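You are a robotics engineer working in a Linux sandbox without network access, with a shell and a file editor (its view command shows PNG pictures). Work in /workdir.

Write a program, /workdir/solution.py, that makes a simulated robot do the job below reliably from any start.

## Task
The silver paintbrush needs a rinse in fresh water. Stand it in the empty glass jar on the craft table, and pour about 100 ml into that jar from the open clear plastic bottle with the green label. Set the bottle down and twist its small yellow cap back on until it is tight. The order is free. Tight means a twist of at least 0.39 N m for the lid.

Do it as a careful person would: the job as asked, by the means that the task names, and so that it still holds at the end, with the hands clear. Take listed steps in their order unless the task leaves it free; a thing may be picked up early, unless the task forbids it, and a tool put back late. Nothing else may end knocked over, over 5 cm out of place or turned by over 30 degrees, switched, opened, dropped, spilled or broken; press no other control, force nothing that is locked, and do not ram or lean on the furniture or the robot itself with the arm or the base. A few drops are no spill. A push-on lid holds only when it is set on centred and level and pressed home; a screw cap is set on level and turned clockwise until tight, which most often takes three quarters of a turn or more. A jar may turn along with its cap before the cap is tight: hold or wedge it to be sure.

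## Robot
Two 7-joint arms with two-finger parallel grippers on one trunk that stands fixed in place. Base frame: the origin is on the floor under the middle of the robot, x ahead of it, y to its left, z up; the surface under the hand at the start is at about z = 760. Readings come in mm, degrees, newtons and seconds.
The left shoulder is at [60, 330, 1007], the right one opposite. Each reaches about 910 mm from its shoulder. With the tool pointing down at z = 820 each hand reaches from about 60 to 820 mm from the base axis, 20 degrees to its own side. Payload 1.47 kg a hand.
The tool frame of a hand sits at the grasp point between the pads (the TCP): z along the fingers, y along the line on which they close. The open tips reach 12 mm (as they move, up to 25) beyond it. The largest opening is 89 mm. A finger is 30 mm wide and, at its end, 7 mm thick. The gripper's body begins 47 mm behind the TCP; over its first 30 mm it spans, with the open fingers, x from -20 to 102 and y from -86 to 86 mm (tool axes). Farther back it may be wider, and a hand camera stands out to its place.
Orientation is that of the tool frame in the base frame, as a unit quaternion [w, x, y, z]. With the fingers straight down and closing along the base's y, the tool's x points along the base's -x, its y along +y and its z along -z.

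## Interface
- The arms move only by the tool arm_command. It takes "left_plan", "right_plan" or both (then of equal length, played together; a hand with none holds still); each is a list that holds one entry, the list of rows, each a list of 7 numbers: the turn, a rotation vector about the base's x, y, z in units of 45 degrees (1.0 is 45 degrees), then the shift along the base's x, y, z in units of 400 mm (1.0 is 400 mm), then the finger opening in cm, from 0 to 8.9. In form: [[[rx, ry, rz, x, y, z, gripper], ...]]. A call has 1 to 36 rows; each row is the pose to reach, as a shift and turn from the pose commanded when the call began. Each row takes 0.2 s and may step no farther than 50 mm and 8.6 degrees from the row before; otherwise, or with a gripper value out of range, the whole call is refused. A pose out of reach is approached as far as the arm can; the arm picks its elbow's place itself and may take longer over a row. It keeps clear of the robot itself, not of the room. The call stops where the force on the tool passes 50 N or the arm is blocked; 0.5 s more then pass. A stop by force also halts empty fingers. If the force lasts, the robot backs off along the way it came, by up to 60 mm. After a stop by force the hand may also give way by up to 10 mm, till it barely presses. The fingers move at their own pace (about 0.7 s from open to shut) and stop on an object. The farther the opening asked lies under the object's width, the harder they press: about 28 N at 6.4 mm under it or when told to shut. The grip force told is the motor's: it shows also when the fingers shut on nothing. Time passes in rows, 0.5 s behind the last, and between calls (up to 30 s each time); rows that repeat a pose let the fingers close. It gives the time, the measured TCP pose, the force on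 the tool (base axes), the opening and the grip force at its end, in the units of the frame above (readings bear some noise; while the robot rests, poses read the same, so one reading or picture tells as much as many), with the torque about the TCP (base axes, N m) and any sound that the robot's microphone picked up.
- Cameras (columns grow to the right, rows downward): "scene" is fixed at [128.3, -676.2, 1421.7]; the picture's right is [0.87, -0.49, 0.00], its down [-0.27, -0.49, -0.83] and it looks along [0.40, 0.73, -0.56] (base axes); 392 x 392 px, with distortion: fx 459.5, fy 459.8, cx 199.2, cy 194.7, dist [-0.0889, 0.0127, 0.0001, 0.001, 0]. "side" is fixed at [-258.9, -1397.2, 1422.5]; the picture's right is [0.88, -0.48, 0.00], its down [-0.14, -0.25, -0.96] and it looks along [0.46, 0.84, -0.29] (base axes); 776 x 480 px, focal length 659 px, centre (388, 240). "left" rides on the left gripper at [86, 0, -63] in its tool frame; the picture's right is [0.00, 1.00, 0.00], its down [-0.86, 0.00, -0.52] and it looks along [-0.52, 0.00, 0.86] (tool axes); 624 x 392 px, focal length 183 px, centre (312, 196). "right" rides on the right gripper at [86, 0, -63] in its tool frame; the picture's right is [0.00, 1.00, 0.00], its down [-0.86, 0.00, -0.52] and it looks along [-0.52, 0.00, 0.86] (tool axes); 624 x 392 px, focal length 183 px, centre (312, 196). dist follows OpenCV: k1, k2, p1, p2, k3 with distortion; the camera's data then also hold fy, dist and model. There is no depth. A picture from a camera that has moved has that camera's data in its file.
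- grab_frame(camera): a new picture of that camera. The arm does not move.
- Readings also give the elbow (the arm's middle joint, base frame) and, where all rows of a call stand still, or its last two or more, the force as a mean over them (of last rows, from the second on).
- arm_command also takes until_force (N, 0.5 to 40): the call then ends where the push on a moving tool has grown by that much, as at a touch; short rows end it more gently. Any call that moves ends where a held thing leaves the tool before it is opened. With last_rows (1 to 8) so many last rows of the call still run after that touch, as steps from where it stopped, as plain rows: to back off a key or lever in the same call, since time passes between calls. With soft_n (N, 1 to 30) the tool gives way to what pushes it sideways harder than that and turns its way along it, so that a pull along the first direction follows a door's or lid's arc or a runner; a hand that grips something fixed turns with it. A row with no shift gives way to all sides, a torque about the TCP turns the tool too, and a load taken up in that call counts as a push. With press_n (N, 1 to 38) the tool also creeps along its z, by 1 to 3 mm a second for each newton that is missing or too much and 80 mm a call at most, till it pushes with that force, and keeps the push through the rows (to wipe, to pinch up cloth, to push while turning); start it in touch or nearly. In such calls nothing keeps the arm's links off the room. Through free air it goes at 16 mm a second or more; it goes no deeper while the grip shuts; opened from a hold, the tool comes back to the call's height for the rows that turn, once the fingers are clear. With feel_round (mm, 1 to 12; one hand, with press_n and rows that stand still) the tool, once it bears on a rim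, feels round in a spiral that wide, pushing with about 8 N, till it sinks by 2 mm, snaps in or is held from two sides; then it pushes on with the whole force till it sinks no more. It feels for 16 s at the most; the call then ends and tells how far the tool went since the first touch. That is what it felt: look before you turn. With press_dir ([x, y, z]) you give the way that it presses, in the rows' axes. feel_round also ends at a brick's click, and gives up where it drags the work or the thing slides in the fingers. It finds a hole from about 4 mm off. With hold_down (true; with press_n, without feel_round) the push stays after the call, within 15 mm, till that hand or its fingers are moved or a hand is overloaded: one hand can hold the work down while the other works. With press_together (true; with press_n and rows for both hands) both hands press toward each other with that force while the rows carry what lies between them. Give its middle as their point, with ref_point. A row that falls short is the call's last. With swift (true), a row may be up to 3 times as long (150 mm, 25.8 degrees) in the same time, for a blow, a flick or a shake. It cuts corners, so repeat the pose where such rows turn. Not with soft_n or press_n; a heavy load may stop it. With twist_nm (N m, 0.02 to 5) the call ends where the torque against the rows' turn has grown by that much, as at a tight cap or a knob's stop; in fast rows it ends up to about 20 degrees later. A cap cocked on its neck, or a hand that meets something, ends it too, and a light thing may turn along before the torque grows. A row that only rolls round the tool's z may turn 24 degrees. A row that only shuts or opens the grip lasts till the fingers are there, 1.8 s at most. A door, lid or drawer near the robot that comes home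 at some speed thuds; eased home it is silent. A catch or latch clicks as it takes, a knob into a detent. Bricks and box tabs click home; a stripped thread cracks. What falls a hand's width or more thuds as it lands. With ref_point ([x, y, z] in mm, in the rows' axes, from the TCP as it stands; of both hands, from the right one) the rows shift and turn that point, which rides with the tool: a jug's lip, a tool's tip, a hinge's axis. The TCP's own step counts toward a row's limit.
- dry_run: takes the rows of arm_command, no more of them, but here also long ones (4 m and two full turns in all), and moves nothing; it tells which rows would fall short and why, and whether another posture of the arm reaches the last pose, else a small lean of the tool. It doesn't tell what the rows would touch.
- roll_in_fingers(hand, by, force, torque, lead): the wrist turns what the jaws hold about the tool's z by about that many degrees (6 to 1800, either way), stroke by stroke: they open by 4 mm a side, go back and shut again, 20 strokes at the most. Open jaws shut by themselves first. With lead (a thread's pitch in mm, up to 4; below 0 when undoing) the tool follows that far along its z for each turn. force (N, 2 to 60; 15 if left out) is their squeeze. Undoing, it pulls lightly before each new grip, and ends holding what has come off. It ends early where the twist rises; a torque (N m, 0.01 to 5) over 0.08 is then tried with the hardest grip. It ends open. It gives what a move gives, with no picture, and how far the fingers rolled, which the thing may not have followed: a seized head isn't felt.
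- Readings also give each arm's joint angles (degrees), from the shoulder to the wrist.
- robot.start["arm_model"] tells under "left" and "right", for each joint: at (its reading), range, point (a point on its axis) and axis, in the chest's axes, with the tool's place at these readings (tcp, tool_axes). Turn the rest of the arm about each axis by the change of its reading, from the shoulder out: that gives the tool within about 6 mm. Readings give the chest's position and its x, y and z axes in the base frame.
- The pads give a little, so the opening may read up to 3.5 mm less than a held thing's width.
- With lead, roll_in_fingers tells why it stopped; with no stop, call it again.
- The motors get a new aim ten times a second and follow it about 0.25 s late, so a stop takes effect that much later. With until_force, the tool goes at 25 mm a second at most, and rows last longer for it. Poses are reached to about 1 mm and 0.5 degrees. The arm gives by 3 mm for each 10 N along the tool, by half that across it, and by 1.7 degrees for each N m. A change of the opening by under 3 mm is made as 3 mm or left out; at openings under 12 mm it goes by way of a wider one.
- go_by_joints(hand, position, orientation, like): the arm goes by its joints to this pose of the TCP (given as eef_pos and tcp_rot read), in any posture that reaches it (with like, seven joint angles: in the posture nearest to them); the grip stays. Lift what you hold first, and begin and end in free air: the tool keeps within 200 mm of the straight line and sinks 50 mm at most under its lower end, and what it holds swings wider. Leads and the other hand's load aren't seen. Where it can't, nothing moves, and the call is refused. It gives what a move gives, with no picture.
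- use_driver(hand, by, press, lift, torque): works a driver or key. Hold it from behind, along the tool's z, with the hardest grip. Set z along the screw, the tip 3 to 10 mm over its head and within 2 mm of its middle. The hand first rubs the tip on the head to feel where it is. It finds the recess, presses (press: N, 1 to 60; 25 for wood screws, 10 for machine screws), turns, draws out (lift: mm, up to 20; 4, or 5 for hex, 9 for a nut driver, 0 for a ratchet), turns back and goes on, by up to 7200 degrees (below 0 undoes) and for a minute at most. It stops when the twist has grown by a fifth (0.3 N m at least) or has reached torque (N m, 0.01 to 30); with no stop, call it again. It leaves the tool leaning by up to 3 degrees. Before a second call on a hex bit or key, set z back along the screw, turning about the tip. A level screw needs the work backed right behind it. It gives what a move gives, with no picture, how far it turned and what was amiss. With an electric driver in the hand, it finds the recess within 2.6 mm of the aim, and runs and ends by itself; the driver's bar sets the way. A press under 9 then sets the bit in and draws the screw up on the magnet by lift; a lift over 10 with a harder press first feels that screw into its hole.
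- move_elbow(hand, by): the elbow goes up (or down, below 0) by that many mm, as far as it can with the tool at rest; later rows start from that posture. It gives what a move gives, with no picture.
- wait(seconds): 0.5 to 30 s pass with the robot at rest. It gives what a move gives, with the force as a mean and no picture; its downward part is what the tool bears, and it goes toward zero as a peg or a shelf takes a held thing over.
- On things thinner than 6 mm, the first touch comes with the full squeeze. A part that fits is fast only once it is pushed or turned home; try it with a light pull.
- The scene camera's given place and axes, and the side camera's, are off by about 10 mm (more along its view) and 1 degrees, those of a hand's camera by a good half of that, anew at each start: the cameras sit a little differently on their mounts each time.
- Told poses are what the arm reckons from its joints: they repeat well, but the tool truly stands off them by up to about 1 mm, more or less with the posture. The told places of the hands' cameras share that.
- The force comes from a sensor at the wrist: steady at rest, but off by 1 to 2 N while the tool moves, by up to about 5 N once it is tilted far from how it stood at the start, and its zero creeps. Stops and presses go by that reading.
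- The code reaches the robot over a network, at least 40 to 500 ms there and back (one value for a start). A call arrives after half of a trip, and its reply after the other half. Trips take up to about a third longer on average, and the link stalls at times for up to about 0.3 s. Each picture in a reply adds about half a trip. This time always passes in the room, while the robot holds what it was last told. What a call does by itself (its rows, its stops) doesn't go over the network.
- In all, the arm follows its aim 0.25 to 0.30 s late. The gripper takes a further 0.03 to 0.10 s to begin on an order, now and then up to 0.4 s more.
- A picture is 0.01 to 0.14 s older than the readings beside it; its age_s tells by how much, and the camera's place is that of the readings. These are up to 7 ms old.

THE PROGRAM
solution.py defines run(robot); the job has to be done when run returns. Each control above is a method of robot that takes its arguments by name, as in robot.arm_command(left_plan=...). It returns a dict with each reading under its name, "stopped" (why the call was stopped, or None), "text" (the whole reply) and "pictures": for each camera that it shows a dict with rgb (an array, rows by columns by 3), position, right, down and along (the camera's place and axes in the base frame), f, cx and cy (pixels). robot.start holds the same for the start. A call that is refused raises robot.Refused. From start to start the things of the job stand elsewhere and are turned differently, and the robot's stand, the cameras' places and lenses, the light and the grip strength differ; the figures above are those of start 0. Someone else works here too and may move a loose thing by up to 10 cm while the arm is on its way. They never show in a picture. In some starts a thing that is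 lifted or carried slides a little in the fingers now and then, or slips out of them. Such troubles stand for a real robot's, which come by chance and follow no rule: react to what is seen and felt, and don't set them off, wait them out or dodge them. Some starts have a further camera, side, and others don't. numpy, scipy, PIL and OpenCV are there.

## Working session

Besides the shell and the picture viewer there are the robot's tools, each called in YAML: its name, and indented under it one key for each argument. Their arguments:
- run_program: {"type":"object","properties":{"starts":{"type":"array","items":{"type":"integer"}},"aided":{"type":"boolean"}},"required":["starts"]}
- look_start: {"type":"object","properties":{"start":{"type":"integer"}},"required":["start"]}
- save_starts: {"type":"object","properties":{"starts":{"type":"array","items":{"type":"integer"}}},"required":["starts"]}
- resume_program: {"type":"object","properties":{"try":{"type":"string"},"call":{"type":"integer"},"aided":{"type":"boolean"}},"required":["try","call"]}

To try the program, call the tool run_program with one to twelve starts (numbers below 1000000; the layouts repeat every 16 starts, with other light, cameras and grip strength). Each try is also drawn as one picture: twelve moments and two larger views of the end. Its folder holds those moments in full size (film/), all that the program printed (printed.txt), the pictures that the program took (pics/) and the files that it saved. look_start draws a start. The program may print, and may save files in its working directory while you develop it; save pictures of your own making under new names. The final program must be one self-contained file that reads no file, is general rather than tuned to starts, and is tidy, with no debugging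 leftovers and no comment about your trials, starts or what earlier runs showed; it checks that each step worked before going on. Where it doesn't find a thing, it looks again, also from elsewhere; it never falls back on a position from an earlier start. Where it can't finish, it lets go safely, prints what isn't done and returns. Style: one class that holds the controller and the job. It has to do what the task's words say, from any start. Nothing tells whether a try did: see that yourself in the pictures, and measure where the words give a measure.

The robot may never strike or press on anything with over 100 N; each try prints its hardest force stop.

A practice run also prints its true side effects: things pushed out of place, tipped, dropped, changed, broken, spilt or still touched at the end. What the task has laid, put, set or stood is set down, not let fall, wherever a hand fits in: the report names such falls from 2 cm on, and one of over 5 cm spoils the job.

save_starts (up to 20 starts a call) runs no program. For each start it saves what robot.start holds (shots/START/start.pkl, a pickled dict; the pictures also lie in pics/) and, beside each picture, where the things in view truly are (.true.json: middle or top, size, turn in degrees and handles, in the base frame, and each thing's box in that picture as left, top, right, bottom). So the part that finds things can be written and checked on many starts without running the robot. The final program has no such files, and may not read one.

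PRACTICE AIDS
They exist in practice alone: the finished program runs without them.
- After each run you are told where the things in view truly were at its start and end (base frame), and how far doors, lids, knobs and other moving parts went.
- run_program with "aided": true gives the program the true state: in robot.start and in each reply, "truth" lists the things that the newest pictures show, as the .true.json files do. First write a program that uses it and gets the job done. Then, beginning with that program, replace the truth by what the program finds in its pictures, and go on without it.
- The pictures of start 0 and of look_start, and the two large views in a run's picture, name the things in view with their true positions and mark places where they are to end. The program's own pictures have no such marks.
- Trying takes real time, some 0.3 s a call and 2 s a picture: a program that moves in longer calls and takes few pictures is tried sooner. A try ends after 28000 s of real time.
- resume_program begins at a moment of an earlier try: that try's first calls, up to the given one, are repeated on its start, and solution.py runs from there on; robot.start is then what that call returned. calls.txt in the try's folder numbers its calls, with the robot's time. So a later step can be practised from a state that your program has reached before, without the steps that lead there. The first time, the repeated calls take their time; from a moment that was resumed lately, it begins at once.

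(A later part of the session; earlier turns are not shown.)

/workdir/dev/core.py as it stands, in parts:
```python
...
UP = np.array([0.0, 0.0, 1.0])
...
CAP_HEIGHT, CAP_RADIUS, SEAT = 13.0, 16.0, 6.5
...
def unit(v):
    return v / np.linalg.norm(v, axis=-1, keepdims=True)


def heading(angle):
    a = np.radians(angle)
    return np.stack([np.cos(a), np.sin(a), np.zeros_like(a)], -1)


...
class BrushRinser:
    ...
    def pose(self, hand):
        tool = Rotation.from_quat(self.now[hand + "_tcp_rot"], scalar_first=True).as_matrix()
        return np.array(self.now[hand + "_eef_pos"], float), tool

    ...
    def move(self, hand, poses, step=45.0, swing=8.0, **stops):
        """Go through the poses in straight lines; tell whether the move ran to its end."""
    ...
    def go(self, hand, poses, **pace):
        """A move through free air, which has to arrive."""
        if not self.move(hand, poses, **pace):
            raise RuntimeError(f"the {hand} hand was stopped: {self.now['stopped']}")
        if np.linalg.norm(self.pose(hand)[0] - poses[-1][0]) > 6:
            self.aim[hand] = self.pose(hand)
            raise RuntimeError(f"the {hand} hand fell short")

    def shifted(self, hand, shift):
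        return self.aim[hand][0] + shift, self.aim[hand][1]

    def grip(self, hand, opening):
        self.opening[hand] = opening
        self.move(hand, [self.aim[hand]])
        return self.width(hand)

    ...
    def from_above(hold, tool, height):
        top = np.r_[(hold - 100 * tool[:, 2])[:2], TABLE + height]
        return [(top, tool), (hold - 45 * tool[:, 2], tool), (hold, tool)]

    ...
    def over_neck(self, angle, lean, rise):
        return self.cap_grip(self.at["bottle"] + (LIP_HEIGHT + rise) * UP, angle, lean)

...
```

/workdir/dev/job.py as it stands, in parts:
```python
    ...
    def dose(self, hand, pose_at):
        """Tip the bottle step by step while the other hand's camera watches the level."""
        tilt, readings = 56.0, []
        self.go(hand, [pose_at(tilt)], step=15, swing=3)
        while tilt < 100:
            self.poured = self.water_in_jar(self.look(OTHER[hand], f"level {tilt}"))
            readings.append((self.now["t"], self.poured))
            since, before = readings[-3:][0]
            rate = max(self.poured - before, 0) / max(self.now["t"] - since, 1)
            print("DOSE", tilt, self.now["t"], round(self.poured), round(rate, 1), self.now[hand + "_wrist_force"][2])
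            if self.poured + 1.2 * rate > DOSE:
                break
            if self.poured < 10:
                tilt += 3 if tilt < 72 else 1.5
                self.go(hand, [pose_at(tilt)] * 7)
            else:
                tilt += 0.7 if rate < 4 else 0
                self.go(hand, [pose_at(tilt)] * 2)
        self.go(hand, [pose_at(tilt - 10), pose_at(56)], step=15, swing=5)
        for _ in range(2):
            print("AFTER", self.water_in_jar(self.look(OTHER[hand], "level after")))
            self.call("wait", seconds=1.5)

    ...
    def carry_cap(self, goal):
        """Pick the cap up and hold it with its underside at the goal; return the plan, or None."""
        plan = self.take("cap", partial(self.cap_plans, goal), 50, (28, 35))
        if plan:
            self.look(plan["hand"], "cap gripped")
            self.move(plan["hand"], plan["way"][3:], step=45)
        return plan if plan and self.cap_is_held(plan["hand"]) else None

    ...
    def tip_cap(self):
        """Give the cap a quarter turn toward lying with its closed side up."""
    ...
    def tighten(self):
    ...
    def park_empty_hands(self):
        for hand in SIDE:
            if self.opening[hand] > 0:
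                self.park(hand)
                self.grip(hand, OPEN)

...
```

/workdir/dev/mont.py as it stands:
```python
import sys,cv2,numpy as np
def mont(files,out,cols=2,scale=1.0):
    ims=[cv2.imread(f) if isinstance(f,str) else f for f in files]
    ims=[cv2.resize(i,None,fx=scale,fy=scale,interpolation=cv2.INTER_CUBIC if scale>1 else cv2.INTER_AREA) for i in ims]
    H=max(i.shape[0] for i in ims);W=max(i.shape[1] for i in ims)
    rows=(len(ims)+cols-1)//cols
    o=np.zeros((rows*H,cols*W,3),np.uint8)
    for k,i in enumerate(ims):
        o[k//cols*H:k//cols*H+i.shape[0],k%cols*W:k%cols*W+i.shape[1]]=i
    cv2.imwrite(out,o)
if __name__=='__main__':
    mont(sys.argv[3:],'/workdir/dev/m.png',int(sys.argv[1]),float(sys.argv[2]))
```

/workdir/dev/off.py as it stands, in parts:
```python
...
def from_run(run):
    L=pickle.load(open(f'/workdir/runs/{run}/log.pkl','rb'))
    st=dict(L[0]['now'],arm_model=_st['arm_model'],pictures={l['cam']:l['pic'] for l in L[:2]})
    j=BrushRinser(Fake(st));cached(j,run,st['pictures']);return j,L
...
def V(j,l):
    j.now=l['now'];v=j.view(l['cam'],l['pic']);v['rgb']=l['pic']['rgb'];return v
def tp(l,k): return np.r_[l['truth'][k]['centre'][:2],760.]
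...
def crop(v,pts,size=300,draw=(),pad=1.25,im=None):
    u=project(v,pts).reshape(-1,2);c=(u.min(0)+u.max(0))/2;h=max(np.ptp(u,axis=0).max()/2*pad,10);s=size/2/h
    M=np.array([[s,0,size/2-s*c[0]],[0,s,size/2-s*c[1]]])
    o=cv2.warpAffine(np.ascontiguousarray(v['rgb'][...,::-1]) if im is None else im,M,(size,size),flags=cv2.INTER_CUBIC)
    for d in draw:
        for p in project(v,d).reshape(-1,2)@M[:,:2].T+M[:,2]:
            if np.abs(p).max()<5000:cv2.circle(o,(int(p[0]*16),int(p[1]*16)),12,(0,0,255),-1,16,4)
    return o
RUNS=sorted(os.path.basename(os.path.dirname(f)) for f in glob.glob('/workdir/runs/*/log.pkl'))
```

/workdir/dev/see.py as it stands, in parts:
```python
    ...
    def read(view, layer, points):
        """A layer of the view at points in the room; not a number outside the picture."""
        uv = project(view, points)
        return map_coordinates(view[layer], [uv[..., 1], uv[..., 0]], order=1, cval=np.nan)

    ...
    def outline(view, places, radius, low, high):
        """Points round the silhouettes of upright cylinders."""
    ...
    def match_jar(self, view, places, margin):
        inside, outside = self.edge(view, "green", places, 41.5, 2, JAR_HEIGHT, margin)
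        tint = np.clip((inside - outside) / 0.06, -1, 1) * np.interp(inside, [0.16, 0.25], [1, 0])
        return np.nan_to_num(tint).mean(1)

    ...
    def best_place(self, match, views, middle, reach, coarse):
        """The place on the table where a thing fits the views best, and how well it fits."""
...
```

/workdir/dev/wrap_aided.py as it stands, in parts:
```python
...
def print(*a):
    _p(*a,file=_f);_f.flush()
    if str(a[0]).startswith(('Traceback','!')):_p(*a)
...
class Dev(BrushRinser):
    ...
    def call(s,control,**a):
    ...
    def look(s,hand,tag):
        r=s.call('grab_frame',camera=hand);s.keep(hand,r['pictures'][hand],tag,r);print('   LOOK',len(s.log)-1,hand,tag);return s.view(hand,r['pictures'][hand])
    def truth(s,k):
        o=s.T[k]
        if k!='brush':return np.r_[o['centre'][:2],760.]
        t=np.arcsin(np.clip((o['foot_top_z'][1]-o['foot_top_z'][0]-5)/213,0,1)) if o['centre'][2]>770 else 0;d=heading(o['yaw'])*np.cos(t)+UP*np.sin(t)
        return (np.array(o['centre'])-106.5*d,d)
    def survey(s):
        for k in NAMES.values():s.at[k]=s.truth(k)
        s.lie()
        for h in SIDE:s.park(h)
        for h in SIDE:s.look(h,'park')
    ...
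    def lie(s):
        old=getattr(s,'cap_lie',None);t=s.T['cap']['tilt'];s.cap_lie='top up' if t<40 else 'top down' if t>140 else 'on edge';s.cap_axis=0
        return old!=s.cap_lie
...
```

```bash
cd /workdir/dev; python - <<'E'
s=open('see.py').read()
s=s.replace('''        tint = np.clip((inside - outside) / 0.06, -1, 1) * np.interp(inside, [0.16, 0.25], [1, 0])
        return np.nan_to_num(tint).mean(1)''','''        pale = np.interp(inside, [0.16, 0.25], [1, 0]) * np.interp(outside, [-0.15, -0.06], [0.4, 1])
        return np.nan_to_num(np.clip((inside - outside) / 0.07, -1, 1) * pale).mean(1)''')
open('see.py','w').write(s)
E
cat > ev2.py <<'E'
from off import *
import sys,collections
name=sys.argv[1];step={'jar':8,'cap':6,'bottle':3}[name];S=collections.defaultdict(list);rng=np.random.default_rng(0);bad=[]
for run in RUNS:
    if run[:3]<'008':continue
    j,L=from_run(run)
    for i,l in enumerate(L):
        if l['tag'] not in('again '+name,'park','search '+name) and not(name=='jar' and l['tag'] in('level 56.0','level after','brush over jar','brush in jar')):continue
        o=l['truth'][name];z=o['centre'][2]
        if abs(z-{'jar':810,'cap':766,'bottle':866}[name])>2:continue
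        v=V(j,l);c=tp(l,name);m=getattr(j,'match_'+name);kind=''
        if name=='bottle' and l['truth']['cap']['centre'][2]>960 and np.linalg.norm(tp(l,'cap')-c)<5 and l['truth']['cap']['centre'][2]<976:
            m=partial(j.match_cap,low=197,high=l['truth']['cap']['centre'][2]+6.5-760);kind='capped'
        if name=='bottle' and l['now'][l['cam']+'_gripper_width']<35:kind='cap in hand'
        if name=='cap' and o['tilt']>90:kind='flipped'
        p,f=j.best_place(m,[v],c+np.r_[rng.uniform(-20,20,2),0],125,step)
        q,g=j.best_place(lambda v,P,mg:m(v,P,mg)*(np.linalg.norm(P-c,axis=1)>35),[v],c,125,step)
        d=v['place']-c;e=p-c;a=unit(d*[1,1,0]);key=(l['tag'],kind,int(d[2]//100))
        S[key].append([e@a,e@np.cross(UP,a),f[0],g[0]])
        if (np.linalg.norm(e)>4 or f[0]<g[0]+.15) and l['tag']!='park':bad.append((run,i,key,e[:2].round(1),f.round(2),g.round(2)))
for k in sorted(S):
    A=np.array(S[k]);ok=np.hypot(A[:,0],A[:,1])<8;B=A[ok]
    print(k,len(A),'ok',ok.sum(),*(('mean',B[:,:2].mean(0),'sd',B[:,:2].std(0),'fit',np.percentile(B[:,2],[0,10,50]),'false max',A[:,3].max().round(2)) if len(B) else ()))
for b in bad[:25]:print('  ',*b)
E
(python ev2.py jar > j.txt; python ev2.py cap > c.txt) & python ev2.py bottle > b.txt; wait; cat j.txt c.txt b.txt
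```

```text
('again jar', '', 1) 5 ok 5 mean [-2.53 -0.12] sd [0.97 1.13] fit [0.57 0.61 0.7 ] false max 0.27
('again jar', '', 2) 8 ok 3 mean [ 2.16 -2.2 ] sd [0.91 1.8 ] fit [0.34 0.36 0.45] false max 0.57
('again jar', '', 3) 1 ok 0
('again jar', '', 4) 19 ok 10 mean [-1.29 -0.15] sd [2.49 2.57] fit [0.73 0.74 0.95] false max 0.49
('brush in jar', '', 0) 1 ok 1 mean [3.3  2.04] sd [0. 0.] fit [0.13 0.13 0.13] false max 0.12
('brush in jar', '', 2) 5 ok 0
('brush over jar', '', 1) 1 ok 0
('brush over jar', '', 3) 5 ok 0
('level 56.0', '', 1) 4 ok 4 mean [-2.42 -0.3 ] sd [1.02 1.09] fit [0.6  0.61 0.68] false max 0.27
('level after', '', 1) 8 ok 8 mean [-1.81 -0.22] sd [1.09 1.33] fit [0.6  0.61 0.63] false max 0.31
('park', '', 4) 66 ok 59 mean [ 1.17 -0.1 ] sd [2.4  1.96] fit [0.45 0.59 0.83] false max 0.55
   010_start2 8 ('again jar', '', 4) [ 27.3 -98.6] [0.42] [0.49]
   010_start2 11 ('again jar', '', 2) [ 1.2 -2.5] [0.34] [0.27]
   010_start2 31 ('again jar', '', 4) [39.2 33.7] [0.29] [0.26]
   010_start2 32 ('brush over jar', '', 3) [ 10.1 -59.8] [0.26] [0.34]
   010_start2 33 ('brush in jar', '', 2) [ 27.1 -27.6] [0.34] [0.41]
   010_start3 8 ('again jar', '', 4) [  92.3 -117.1] [0.41] [0.41]
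   010_start3 11 ('again jar', '', 2) [76.  48.3] [0.42] [0.46]
   010_start3 31 ('again jar', '', 4) [-132.1 -116. ] [0.26] [0.23]
   010_start3 32 ('brush over jar', '', 3) [23.2 27.2] [0.61] [0.27]
   010_start3 33 ('brush in jar', '', 2) [ 34.4 -37.6] [0.54] [0.56]
   011_start1 11 ('again jar', '', 2) [  16.9 -102.8] [0.61] [0.57]
   011_start12 8 ('again jar', '', 4) [ 4.9 -3.6] [0.74] [0.37]
   011_start12 21 ('again jar', '', 4) [ 4.9 -3.8] [0.74] [0.38]
   011_start12 24 ('again jar', '', 2) [ 50.1 -73.7] [0.62] [0.43]
   011_start17 8 ('again jar', '', 4) [-3.9 -1.2] [0.92] [0.34]
   011_start17 11 ('again jar', '', 2) [ -1.4 -50.2] [0.48] [0.49]
   011_start5 8 ('again jar', '', 4) [-127.    -9.1] [0.26] [0.26]
   011_start5 11 ('again jar', '', 2) [ -1.6 -44.9] [0.3] [0.3]
   011_start7 11 ('again jar', '', 2) [-3.6 -3.9] [0.45] [0.48]
   012_start0 66 ('again jar', '', 4) [54.  21.1] [0.24] [0.24]
   012_start0 67 ('brush over jar', '', 3) [-9.   4.4] [0.49] [0.28]
   012_start0 68 ('brush in jar', '', 2) [-10.3 -34.7] [0.5] [0.5]
   012_start12 8 ('again jar', '', 4) [ 4.7 -3.4] [0.73] [0.37]
   012_start12 63 ('again jar', '', 4) [ -25.4 -121.6] [0.16] [0.16]
   012_start12 64 ('brush over jar', '', 3) [ 71.3 -74.5] [0.33] [0.33]
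('again cap', '', 0) 4 ok 4 mean [ 0.53 -0.43] sd [0.28 0.23] fit [0.51 0.51 0.51] false max 0.0
('again cap', '', 1) 61 ok 61 mean [1.04 0.01] sd [0.58 0.64] fit [0.13 0.19 0.38] false max 0.0
('again cap', '', 3) 62 ok 62 mean [ 0.42 -0.26] sd [1.19 0.59] fit [0.53 0.74 0.81] false max 0.0
('again cap', '', 4) 3 ok 3 mean [ 1.58 -0.28] sd [1.09 0.88] fit [0.76 0.76 0.77] false max 0.0
('again cap', 'flipped', 1) 5 ok 5 mean [-0.86 -0.18] sd [0.27 0.32] fit [0.19 0.19 0.22] false max 0.0
('again cap', 'flipped', 3) 2 ok 2 mean [-1.75  0.11] sd [0.75 0.18] fit [0.66 0.67 0.71] false max 0.0
('again cap', 'flipped', 4) 3 ok 3 mean [-0.19  0.58] sd [0.17 0.24] fit [0.62 0.63 0.65] false max 0.0
('park', '', 4) 66 ok 52 mean [3.52 0.39] sd [2.42 1.59] fit [0.1  0.76 0.89] false max 0.08
   009_start0 19 ('again cap', '', 1) [0.7 1.5] [0.14] [0.]
   009_start0 23 ('again cap', '', 1) [0.4 0.9] [0.14] [0.]
   009_start16 26 ('again cap', '', 1) [1.  1.5] [0.13] [0.]
   009_start8 22 ('again cap', '', 3) [3.9 1. ] [0.78] [0.]
('again bottle', '', 2) 74 ok 48 mean [-0.18 -0.25] sd [1.87 0.55] fit [0.33 0.45 0.59] false max 0.43
('again bottle', '', 4) 90 ok 84 mean [-0.82 -0.3 ] sd [1.18 0.71] fit [0.52 0.61 0.84] false max 0.43
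('again bottle', 'cap in hand', 3) 6 ok 4 mean [ 3.89 -0.48] sd [0.84 0.46] fit [0.55 0.55 0.58] false max 0.52
('again bottle', 'capped', 2) 6 ok 3 mean [3.13 0.75] sd [1.01 0.96] fit [0.4  0.4  0.41] false max 0.86
('again bottle', 'capped', 3) 9 ok 9 mean [1.92 0.51] sd [0.92 0.86] fit [0.29 0.43 0.74] false max 0.08
('again bottle', 'capped', 4) 9 ok 9 mean [-2.76  0.16] sd [2.9  0.48] fit [0.33 0.51 0.72] false max 0.13
('park', '', 4) 66 ok 25 mean [4.02 0.33] sd [2.26 1.55] fit [0.25 0.3  0.42] false max 0.53
   008_start0 5 ('again bottle', '', 2) [ 3.7 25.6] [0.38] [0.29]
   008_start7 5 ('again bottle', '', 2) [ 6.2 75.8] [0.37] [0.38]
   009_start0 5 ('again bottle', '', 2) [ 5.8 23.5] [0.36] [0.27]
   009_start0 7 ('again bottle', '', 2) [-29.   11.6] [0.29] [0.28]
   009_start0 13 ('again bottle', '', 2) [ 5.4 24.2] [0.34] [0.3]
   009_start0 17 ('again bottle', '', 2) [ 2.8 26.4] [0.33] [0.2]
   009_start1 16 ('again bottle', '', 4) [ 0.4 -0.1] [0.52] [0.41]
   009_start11 5 ('again bottle', '', 2) [ 15.4 -35.8] [0.4] [0.39]
   009_start11 7 ('again bottle', '', 2) [ 15.7 -35.9] [0.42] [0.43]
   009_start11 9 ('again bottle', '', 2) [-18.8  12.8] [0.4] [0.3]
   009_start11 11 ('again bottle', '', 2) [-19.5  12.8] [0.35] [0.4]
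   009_start13 7 ('again bottle', '', 2) [-7.2  6.5] [0.44] [0.21]
   009_start15 5 ('again bottle', '', 2) [-19.9  13.4] [0.39] [0.28]
   009_start15 11 ('again bottle', '', 2) [-19.1  13.6] [0.39] [0.26]
   009_start15 17 ('again bottle', '', 2) [-17.3  14.2] [0.39] [0.31]
   009_start15 23 ('again bottle', '', 2) [-18.1  14.1] [0.39] [0.32]
   009_start16 5 ('again bottle', '', 2) [ 6.7 22.8] [0.41] [0.23]
   009_start16 9 ('again bottle', '', 2) [ 6.6 22.1] [0.41] [0.25]
   009_start16 11 ('again bottle', '', 2) [ 8.  28.3] [0.31] [0.24]
   009_start16 17 ('again bottle', '', 2) [ 4.  25.9] [0.34] [0.2]
   009_start9 7 ('again bottle', '', 2) [-0.6  1.6] [0.48] [0.36]
   009_start9 13 ('again bottle', '', 2) [ 0.2 -0.1] [0.42] [0.36]
   009_start9 15 ('again bottle', '', 2) [-0.7  2.5] [0.47] [0.35]
   010_start2 20 ('again bottle', 'capped', 4) [-3.9  2.6] [0.63] [0.02]
   010_start2 21 ('again bottle', 'capped', 2) [ 2.1 -2.8] [0.43] [0.42]
```

```bash
cd /workdir/dev; cat > sv.py <<'E'
from off import *
import sys
# sv.py cols scale run:idx[:name:layer] ...
ims=[];sc=float(sys.argv[2])
for a in sys.argv[3:]:
    run,i,*r=a.split(':');j,L=from_run(run);l=L[int(i)];v=V(j,l)
    if r:
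        n=r[0];c=tp(l,n);R,H={'cap':(16,13),'jar':(42,100),'bottle':(32,213),'neck':(16,222)}[n] if n!='neck' else (16,222)
        lo=0
        if n=='cap':lo=l['truth']['cap']['centre'][2]-766.5
        if len(r)>2:R,lo,H=16,197,22
        P=j.outline(v,c[None],R,lo,lo+H)[0]
        ims.append(crop(v,P,int(260*sc),[P],1.8))
        if len(r)>1:
            g={'gold':v['gold'],'yellow':v['yellow']*.7+.2,'green':v['green']*2.5+.4,'light':(v['light']-3.5)/2}[r[1]]
            ims.append(crop(v,P,int(260*sc),[],1.8,cv2.cvtColor(np.clip(g*255,0,255).astype(np.uint8),8)))
    else:
        im=cv2.resize(np.ascontiguousarray(v['rgb'][...,::-1]),None,fx=sc,fy=sc,interpolation=cv2.INTER_AREA);cv2.putText(im,f"{a} {l['tag']}",(4,14),0,0.5,(0,0,255),1);ims.append(im)
mont(ims,'m.png',int(sys.argv[1]),1)
E
grep LOOK ../runs/012_start0/out.txt | grep -v level | awk '{printf "%s ",$0}' | tr -s ' '; python sv.py 3 0.85 009_start0:5 009_start11:5 009_start15:5 009_start0:19 010_start2:21 010_start2:31 010_start2:32 010_start2:33 010_start2:8
```

```text
 LOOK 2 left park LOOK 3 right park LOOK 4 right again bottle LOOK 5 right again bottle LOOK 6 right bottle in hand LOOK 7 left bottle in other hand LOOK 8 left again jar LOOK 9 right bottle in hand LOOK 10 left bottle in other hand LOOK 11 left again jar LOOK 12 right bottle in hand LOOK 13 left bottle in other hand LOOK 47 right again bottle LOOK 48 right again cap LOOK 49 right again cap LOOK 50 right cap gripped LOOK 51 right again bottle LOOK 52 right over neck LOOK 53 right seated LOOK 54 right seated above LOOK 55 left again bottle LOOK 56 left again bottle LOOK 57 right again bottle LOOK 58 right again bottle LOOK 59 right round cap LOOK 60 right tight LOOK 61 right tight above LOOK 62 right again brush LOOK 63 right again brush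 LOOK 64 right brush gripped LOOK 65 right brush lifted LOOK 66 right again jar LOOK 67 right brush over jar LOOK 68 right brush in jar LOOK 69 right brush stands 
```

View /workdir/dev/m.png

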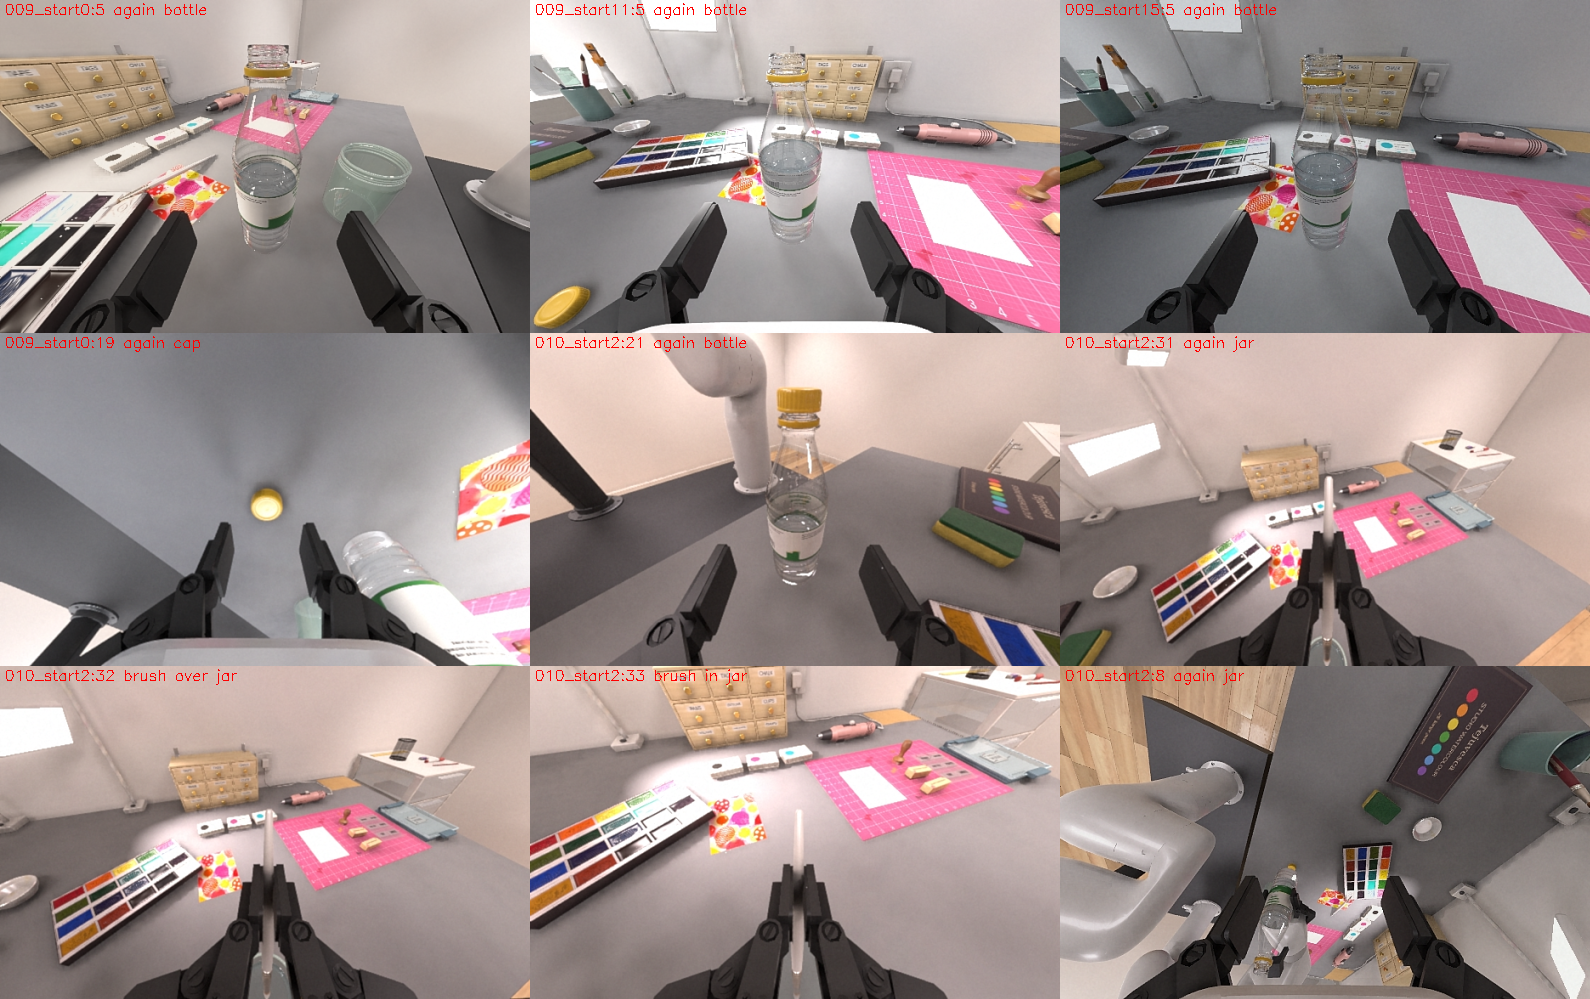

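```bash
cd /workdir/dev; python sv.py 3 0.85 012_start0:49 012_start0:50 012_start0:51 012_start0:52 012_start0:53 012_start0:54 012_start0:56 012_start0:58 012_start0:59 012_start0:61 012_start0:62 012_start0:63
```

```text
(no output)
```

View /workdir/dev/m.png

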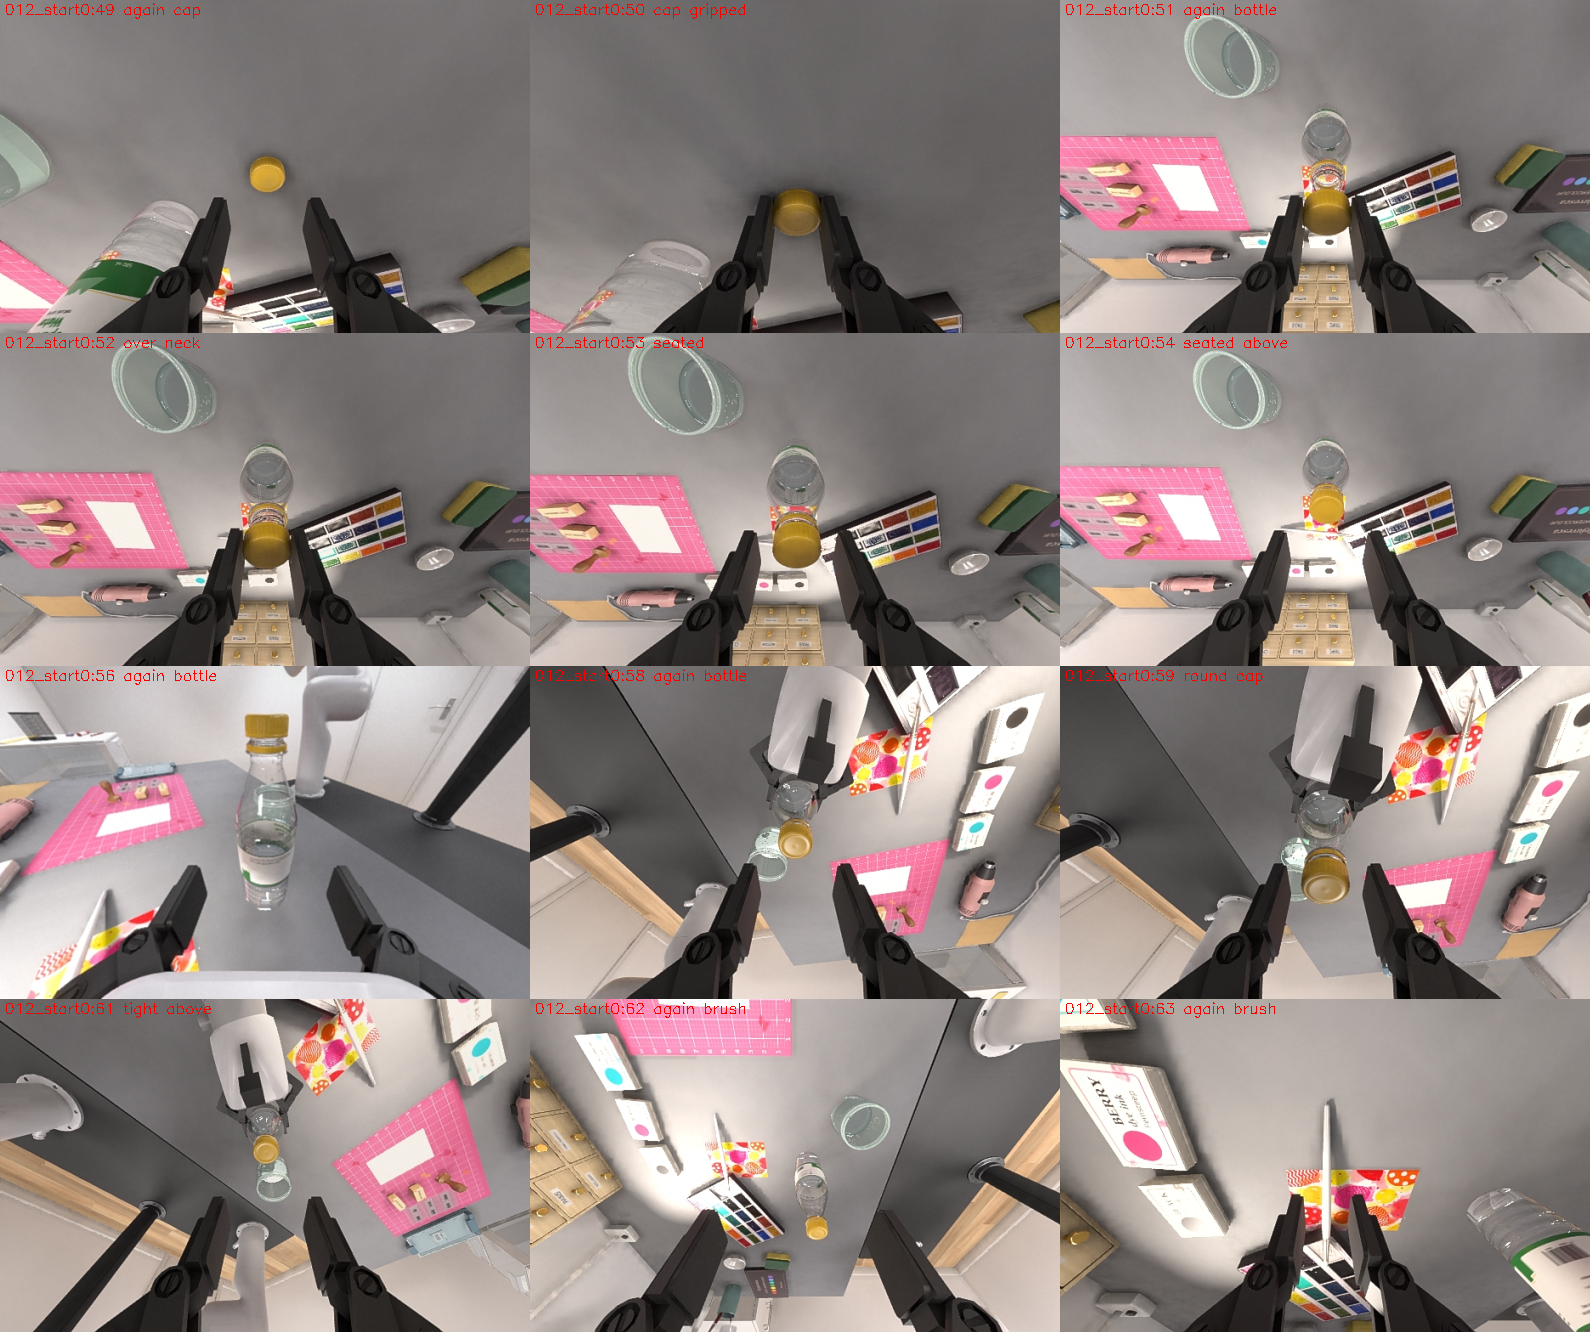

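```bash
cd /workdir/dev; cat > wrap_tol.py <<'E'

class Tol(Dev):
    def tr(s,tag):
        c=s.T['cap'];b=s.T['bottle'];print('RES',tag,np.subtract(c['centre'],b['centre']),'tilt',c['tilt'],'bottle',b['centre'],b['tilt'])
    def run(s):
        s.survey()
        even=s.at['bottle'][0]<300
        s.cap_lie='top down'
        for k in range(5):
            s.tip_cap();s.tr('flip')
            if k and s.cap_lie=='top up':break
            if s.cap_lie=='top up':s.cap_lie='top down'
        plan=s.carry_cap(s.at['bottle']+238*UP);h,a,ln=plan['hand'],plan['angle'],plan['lean'];print('RES',a,ln)
        for off in ((2,0),(3,0),(0,3),(-4,0),(5.5,0),(0,0)):
            s.at['bottle']=s.truth('bottle')+off[0]*heading(a)+off[1]*heading(a+90)
            s.move(h,[s.over_neck(a,ln,8)],step=10);s.look(h,'over neck');s.tr(('before',off))
            s.move(h,[s.over_neck(a,ln,-20)],step=1.5,until_force=3)
            print('RES SEAT',off,s.pose(h)[0]-s.over_neck(a,ln,0)[0],s.now[h+'_wrist_force']);s.tr('touch')
            s.grip(h,50);s.call('wait',seconds=1);s.look(h,'seated');s.tr('open')
            if off==(0,0) or s.T['cap']['centre'][2]<900:break
            s.at['bottle']=s.truth('cap');s.move(h,[s.over_neck(a,ln,s.T['cap']['centre'][2]-6.5-973)],step=3);s.grip(h,0)
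            s.move(h,[s.shifted(h,20*UP)],step=5);s.tr('retaken')
        s.go(h,s.from_above(*s.aim[h],340)[1::-1],step=20);s.park_empty_hands()
        s.twist=np.array([3.,2,0]) if even else np.array([-2.,4,0]);s.tighten();s.tr('tight')
    def twist_way(s,angle):
        return [(p+getattr(s,'twist',0),t) for p,t in super().twist_way(angle)]
def run(robot):
    j=Tol(robot)
    try:j.run()
    except Exception:print(traceback.format_exc())
    pickle.dump(j.log,open('log.pkl','wb'))
E
cat core.py cam.py job.py wrap_aided.py wrap_tol.py > ../solution.py
```

```text
(no output)
```

run_program:
  starts: [5,4]
  aided: true

```text
start 5: the program ran to its end; ended at 126 s after 69 calls; force stops 0; side effects: none; picture: runs/013_start5/film.png
truly, at the start (base frame, mm): round paintbrush middle [626.0, -52.0, 777.0], turned 90.0 degrees; rinse jar top [357.0, -420.0, 765.0], turned -53.0 degrees; water bottle middle [231.0, 78.0, 866.0], turned -74.0 degrees; rinsing jar middle [357.0, -420.0, 810.0], turned -53.0 degrees; lid middle [350.0, 70.0, 766.0], turned -90.0 degrees; rust paint pan middle [544.0, 180.0, 774.0], turned -60.0 degrees; sepia paint pan middle [571.0, 133.0, 774.0], turned -60.0 degrees; ochre paint pan middle [517.0, 228.0, 773.0], turned -60.0 degrees; black paint pan middle [598.0, 85.0, 774.0], turned -60.0 degrees
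truly, at the end (base frame, mm): round paintbrush middle [627.0, -51.0, 777.0], turned 91.0 degrees; rinse jar top [357.0, -420.0, 765.0], turned -53.0 degrees; water bottle middle [231.0, 78.0, 866.0], turned -76.0 degrees; rinsing jar middle [357.0, -420.0, 810.0], turned -53.0 degrees; ochre paint pan middle [517.0, 228.0, 773.0], turned -60.0 degrees; rust paint pan middle [544.0, 180.0, 774.0], turned -60.0 degrees; sepia paint pan middle [571.0, 133.0, 774.0], turned -60.0 degrees; cobalt paint pan middle [554.0, 249.0, 773.0], turned -60.0 degrees; violet paint pan middle [581.0, 201.0, 774.0], turned -60.0 degrees; black paint pan middle [598.0, 85.0, 774.0], turned -60.0 degrees; happy birthday stamp middle [525.0, -520.0, 774.0], turned -86.0 degrees; navy paint pan middle [608.0, 153.0, 774.0], turned -60.0 degrees

start 4: the program ran to its end; ended at 179 s after 75 calls; force stops 0; side effects: none; picture: runs/013_start4/film.png
truly, at the start (base frame, mm): round paintbrush middle [676.0, -52.0, 777.0], turned 90.0 degrees; rinse jar top [306.0, -317.0, 765.0], turned 71.0 degrees; water bottle middle [379.0, -12.0, 866.0], turned -51.0 degrees; rinsing jar middle [306.0, -317.0, 810.0], turned 71.0 degrees; lid middle [400.0, 70.0, 766.0], turned -90.0 degrees; sepia paint pan middle [621.0, 133.0, 774.0], turned -60.0 degrees; rust paint pan middle [594.0, 180.0, 774.0], turned -60.0 degrees; black paint pan middle [648.0, 85.0, 774.0], turned -60.0 degrees; ochre paint pan middle [567.0, 228.0, 773.0], turned -60.0 degrees
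truly, at the end (base frame, mm): round paintbrush middle [676.0, -52.0, 777.0], turned 90.0 degrees; rinse jar top [306.0, -317.0, 765.0], turned 71.0 degrees; water bottle middle [379.0, -12.0, 866.0], turned -46.0 degrees; rinsing jar middle [306.0, -317.0, 810.0], turned 71.0 degrees; lid middle [372.0, -109.0, 766.0], turned 83.0 degrees; rust paint pan middle [594.0, 180.0, 774.0], turned -60.0 degrees; sepia paint pan middle [621.0, 133.0, 774.0], turned -60.0 degrees; ochre paint pan middle [567.0, 228.0, 773.0], turned -60.0 degrees; black paint pan middle [648.0, 85.0, 774.0], turned -60.0 degrees; violet paint pan middle [631.0, 201.0, 774.0], turned -60.0 degrees; white paint pan middle [676.0, 37.0, 774.0], turned -60.0 degrees; navy paint pan middle [658.0, 153.0, 774.0], turned -60.0 degrees; balloon card middle [646.0, -38.0, 760.0], turned -90.0 degrees; cobalt paint pan middle [604.0, 249.0, 773.0], turned -60.0 degrees; indigo paint pan middle [685.0, 106.0, 774.0], turned -60.0 degrees; watercolour box middle [673.0, 162.0, 770.0], turned -60.0 degrees
```

```bash
cd /workdir/dev; for s in 5 4; do echo == $s; grep -E "^RES|^Trace|Error|rol [lr]" ../runs/013_start$s/out.txt | cut -c1-260; done
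```

```text
== 5
RES flip [ 119.   -8. -100.] tilt 0 bottle [231.0, 78.0, 866.0] 0
RES flip [ 119.   -8. -100.] tilt 0 bottle [231.0, 78.0, 866.0] 0
RES 225 0
RES ('before', (2, 0)) [ -1.  -1. 122.] tilt 0 bottle [231.0, 78.0, 866.0] 0
RES SEAT (2, 0) [ 0.2  0.2 -0.2] [-0.3, -0.1, 0.4]
RES touch [ -1.  -1. 114.] tilt 0 bottle [231.0, 78.0, 866.0] 0
RES open [  0.   0. 107.] tilt 0 bottle [231.0, 78.0, 866.0] 0
RES retaken [  0.   0. 128.] tilt 0 bottle [231.0, 78.0, 866.0] 0
RES ('before', (3, 0)) [ -2.  -2. 122.] tilt 0 bottle [231.0, 78.0, 866.0] 0
RES SEAT (3, 0) [ 0.4 -0.5 -0.3] [-0.2, 0.1, 0.3]
RES touch [ -2.  -2. 113.] tilt 0 bottle [231.0, 78.0, 866.0] 0
RES open [  89. -188.  -87.] tilt 127 bottle [231.0, 78.0, 866.0] 0
59 rol r 111.0 [231.1, 76.9, 994.9] F [-0.1, 0.5, -0.2] w 36.5 it turns too hard, or the strokes slip, at about 0.45 N m ['head pan, tilt: [-21.7, 58.8]', 'fingers rolled: 311.0', 'strokes: 4', 'stopped: it turns too hard, or the strokes slip, at about 0.45 N 
RES tight [  89. -188.  -87.] tilt 127 bottle [231.0, 78.0, 866.0] 0
== 4
RES flip [  21.   82. -100.] tilt 0 bottle [379.0, -12.0, 866.0] 0
RES flip [  21.   82. -100.] tilt 0 bottle [379.0, -12.0, 866.0] 0
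RES 120 12
RES ('before', (2, 0)) [ -1.   2. 122.] tilt 0 bottle [379.0, -12.0, 866.0] 0
RES SEAT (2, 0) [ 0.   0.4 -0.4] [-0.5, 0.2, 0.5]
RES touch [ -1.   2. 113.] tilt 0 bottle [379.0, -12.0, 866.0] 0
RES open [ -1.   7. 107.] tilt 43 bottle [379.0, -12.0, 866.0] 0
RES retaken [ -1.   7. 128.] tilt 43 bottle [379.0, -12.0, 866.0] 0
RES ('before', (3, 0)) [ -2.   3. 121.] tilt 43 bottle [379.0, -12.0, 867.0] 0
RES SEAT (3, 0) [0.3 0.  8.5] [-0.5, 0.0, 1.0]
RES touch [ -2.   3. 121.] tilt 43 bottle [379.0, -12.0, 867.0] 0
RES open [  -7.  -97. -100.] tilt 180 bottle [379.0, -12.0, 866.0] 0
65 rol r 165.6 [378.0, -11.2, 993.8] F [-0.3, 0.7, -0.1] w 37.9 the twist at the wrist rose to the torque asked for ['fingers rolled: 561.0', 'strokes: 8', 'stopped: the twist at the wrist rose to the torque asked for'] 
RES tight [  -7.  -97. -100.] tilt 180 bottle [379.0, -12.0, 866.0] 0
```

```bash
cd /workdir/dev; sed -n 8,48p ../runs/013_start5/out.txt | cut -c1-200; sed -n 8,30p ../runs/013_start4/out.txt | cut -c1-200
```

```text
4 dry_run every row is in reach
   LOOK 2 left park
   LOOK 3 right park
7 go_ l 9.2 [374.4, 162.0, 1029.3] F [-0.1, 0.2, 0.0] w 88.9  ['head pan, tilt: [-21.7, 58.8]'] (array([ 68.4, -42.1, -60.2, 139.9,  22.6,  65.2, -99.1]), array([ 68.9, -42.7, -60.5, 140. ,  21.9,  64
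8 dry_run every row is in reach
   LOOK 4 left again cap
MOVED cap 99
RES flip [ 119.   -8. -100.] tilt 0 bottle [231.0, 78.0, 866.0] 0
10 go_ l 11.6 [374.4, 162.1, 1029.6] F [-0.1, 0.0, -0.1] w 88.9  ['head pan, tilt: [-21.7, 58.8]'] (array([ 69.5, -43.6, -60.9, 140.1,  21.1,  64.5, -97.9]), array([ 70. , -44.2, -61.2, 140.1,  20.4, 
11 dry_run every row is in reach
   LOOK 5 left again cap
MOVED cap 99
RES flip [ 119.   -8. -100.] tilt 0 bottle [231.0, 78.0, 866.0] 0
13 go_ l 17.2 [350.4, 69.9, 1050.0] F [-0.1, 0.0, -0.2] w 88.9  ['head pan, tilt: [-21.7, 58.8]'] (array([ 22.1, -18.3,  17. , 121. ,   5.2,  76.5, -97.8]), array([ 21.2, -18.4,  17.7, 121. ,   5.6,  
14 dry_run every row is in reach
   LOOK 6 left again cap
16 arm l 19.5 [350.3, 70.1, 1050.1] F [-0.2, 0.0, -0.3] w 50.2  ['head pan, tilt: [-21.7, 58.8]'] 
17 arm l 21.7 [349.6, 69.8, 832.2] F [-0.4, 0.2, -0.2] w 50.2  ['head pan, tilt: [-21.7, 58.8]'] 
   LOOK 7 left again cap
19 arm l 25.0 [349.9, 69.9, 786.7] F [-0.1, 0.0, 0.0] w 50.2  ['head pan, tilt: [-21.7, 58.8]'] 
20 arm l 26.4 [349.7, 69.9, 786.7] F [-0.2, -0.1, -0.1] w 31.2  ['head pan, tilt: [-21.7, 58.8]'] 
   LOOK 8 left cap gripped
22 arm l 29.8 [230.9, 78.0, 1024.9] F [-0.2, -0.1, -0.3] w 31.2  ['head pan, tilt: [-21.7, 58.8]'] 
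      T cap [231.0, 79.0, 1005.0] yaw -90.0 tilt 0
RES 225 0
23 arm l 31.1 [229.2, 76.8, 1007.5] F [0.0, 0.1, -0.1] w 31.2  ['head pan, tilt: [-21.7, 58.8]'] 
      T cap [229.0, 77.0, 987.0] yaw -90.0 tilt 0
   LOOK 9 left over neck
RES ('before', (2, 0)) [ -1.  -1. 122.] tilt 0 bottle [231.0, 78.0, 866.0] 0
25 arm l 33.9 [229.8, 76.8, 999.6] F [-0.3, -0.1, 0.4] w 31.2 stopped in row 8 (left hand): the force on the tool changed by as much as was asked; the c ['head pan, tilt: [-21.7, 58.8]'] 
      T cap [230.0, 77.0, 980.0] yaw -90.0 tilt 0
RES SEAT (2, 0) [ 0.2  0.2 -0.2] [-0.3, -0.1, 0.4]
RES touch [ -1.  -1. 114.] tilt 0 bottle [231.0, 78.0, 866.0] 0
26 arm l 35.1 [229.8, 76.8, 999.5] F [-0.2, -0.1, -0.1] w 49.8  ['head pan, tilt: [-21.7, 58.8]'] 
      T cap [231.0, 78.0, 973.0] yaw -89.0 tilt 0
   LOOK 10 left seated
RES open [  0.   0. 107.] tilt 0 bottle [231.0, 78.0, 866.0] 0
29 arm l 38.8 [230.7, 77.3, 992.9] F [-0.4, -0.1, 0.0] w 49.8  ['head pan, tilt: [-21.7, 58.8]'] 
30 arm l 40.2 [230.9, 77.4, 992.9] F [-0.5, 0.3, 0.2] w 31.2  ['head pan, tilt: [-21.7, 58.8]'] 
31 arm l 42.0 [231.0, 77.7, 1013.8] F [-0.3, -0.1, -0.4] w 31.2  ['head pan, tilt: [-21.7, 58.8]'] 
      T cap [231.0, 78.0, 994.0] yaw -89.0 tilt 0
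4 dry_run every row is in reach
   LOOK 2 left park
   LOOK 3 right park
7 arm l 6.2 [309.7, 420.1, 1150.0] F [0.0, 0.3, 0.0] w 88.8   
8 arm r 7.0 [309.7, -420.2, 1150.0] F [0.1, 0.1, -0.1] w 88.8   
9 go_ r 22.1 [386.7, 92.9, 1049.6] F [-0.3, 0.2, -0.3] w 88.8   (array([ 55.4,  16. ,   2.2,  82.8, -11.3,  87.2, -61.2]), array([ 56.2,  15.6,   1. ,  83.2, -10.9,  86.7, -61.6]))
10 dry_run every row is in reach
   LOOK 4 right again cap
MOVED cap 99
RES flip [  21.   82. -100.] tilt 0 bottle [379.0, -12.0, 866.0] 0
12 arm l 23.7 [309.7, 420.1, 1150.0] F [0.1, 0.3, 0.0] w 88.8   
13 go_ r 26.4 [309.6, -420.4, 1149.5] F [0.1, 0.4, 0.0] w 88.8   (array([  58.1,  -67.2,  -42.8,  114.3,  -19.7,  109. , -156.1]), array([  74.6,  -80.2,  -38.3,  112.5,  -28.9,  117.1, -140.3]))
14 dry_run every row is in reach
15 arm r 27.5 [309.8, -420.1, 1149.9] F [0.1, 0.3, -0.2] w 88.8   
16 go_ r 43.1 [387.1, 91.7, 1051.2] F [-0.2, 0.0, 0.0] w 88.8   (array([ 56. ,  15.5,   1.3,  83.2, -11. ,  86.8, -61.5]), array([ 57. ,  15.6,   0. ,  83.3, -10.7,  86.7, -61.8]))
17 dry_run every row is in reach
   LOOK 5 right again cap
MOVED cap 99
RES flip [  21.   82. -100.] tilt 0 bottle [379.0, -12.0, 866.0] 0
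19 go_ r 47.0 [386.2, 92.6, 1049.9] F [-0.3, 0.0, 0.0] w 88.8   (array([ 56. ,  15.6,   1.4,  83.3, -11. ,  86.7, -61.4]), array([ 55.5,  15.6,   1.9,  83.2, -11.2,  86.8, -61.5]))
20 dry_run every row is in reach
   LOOK 6 right again cap
22 arm r 48.7 [386.3, 92.5, 1050.0] F [-0.3, 0.0, 0.2] w 49.9   
```

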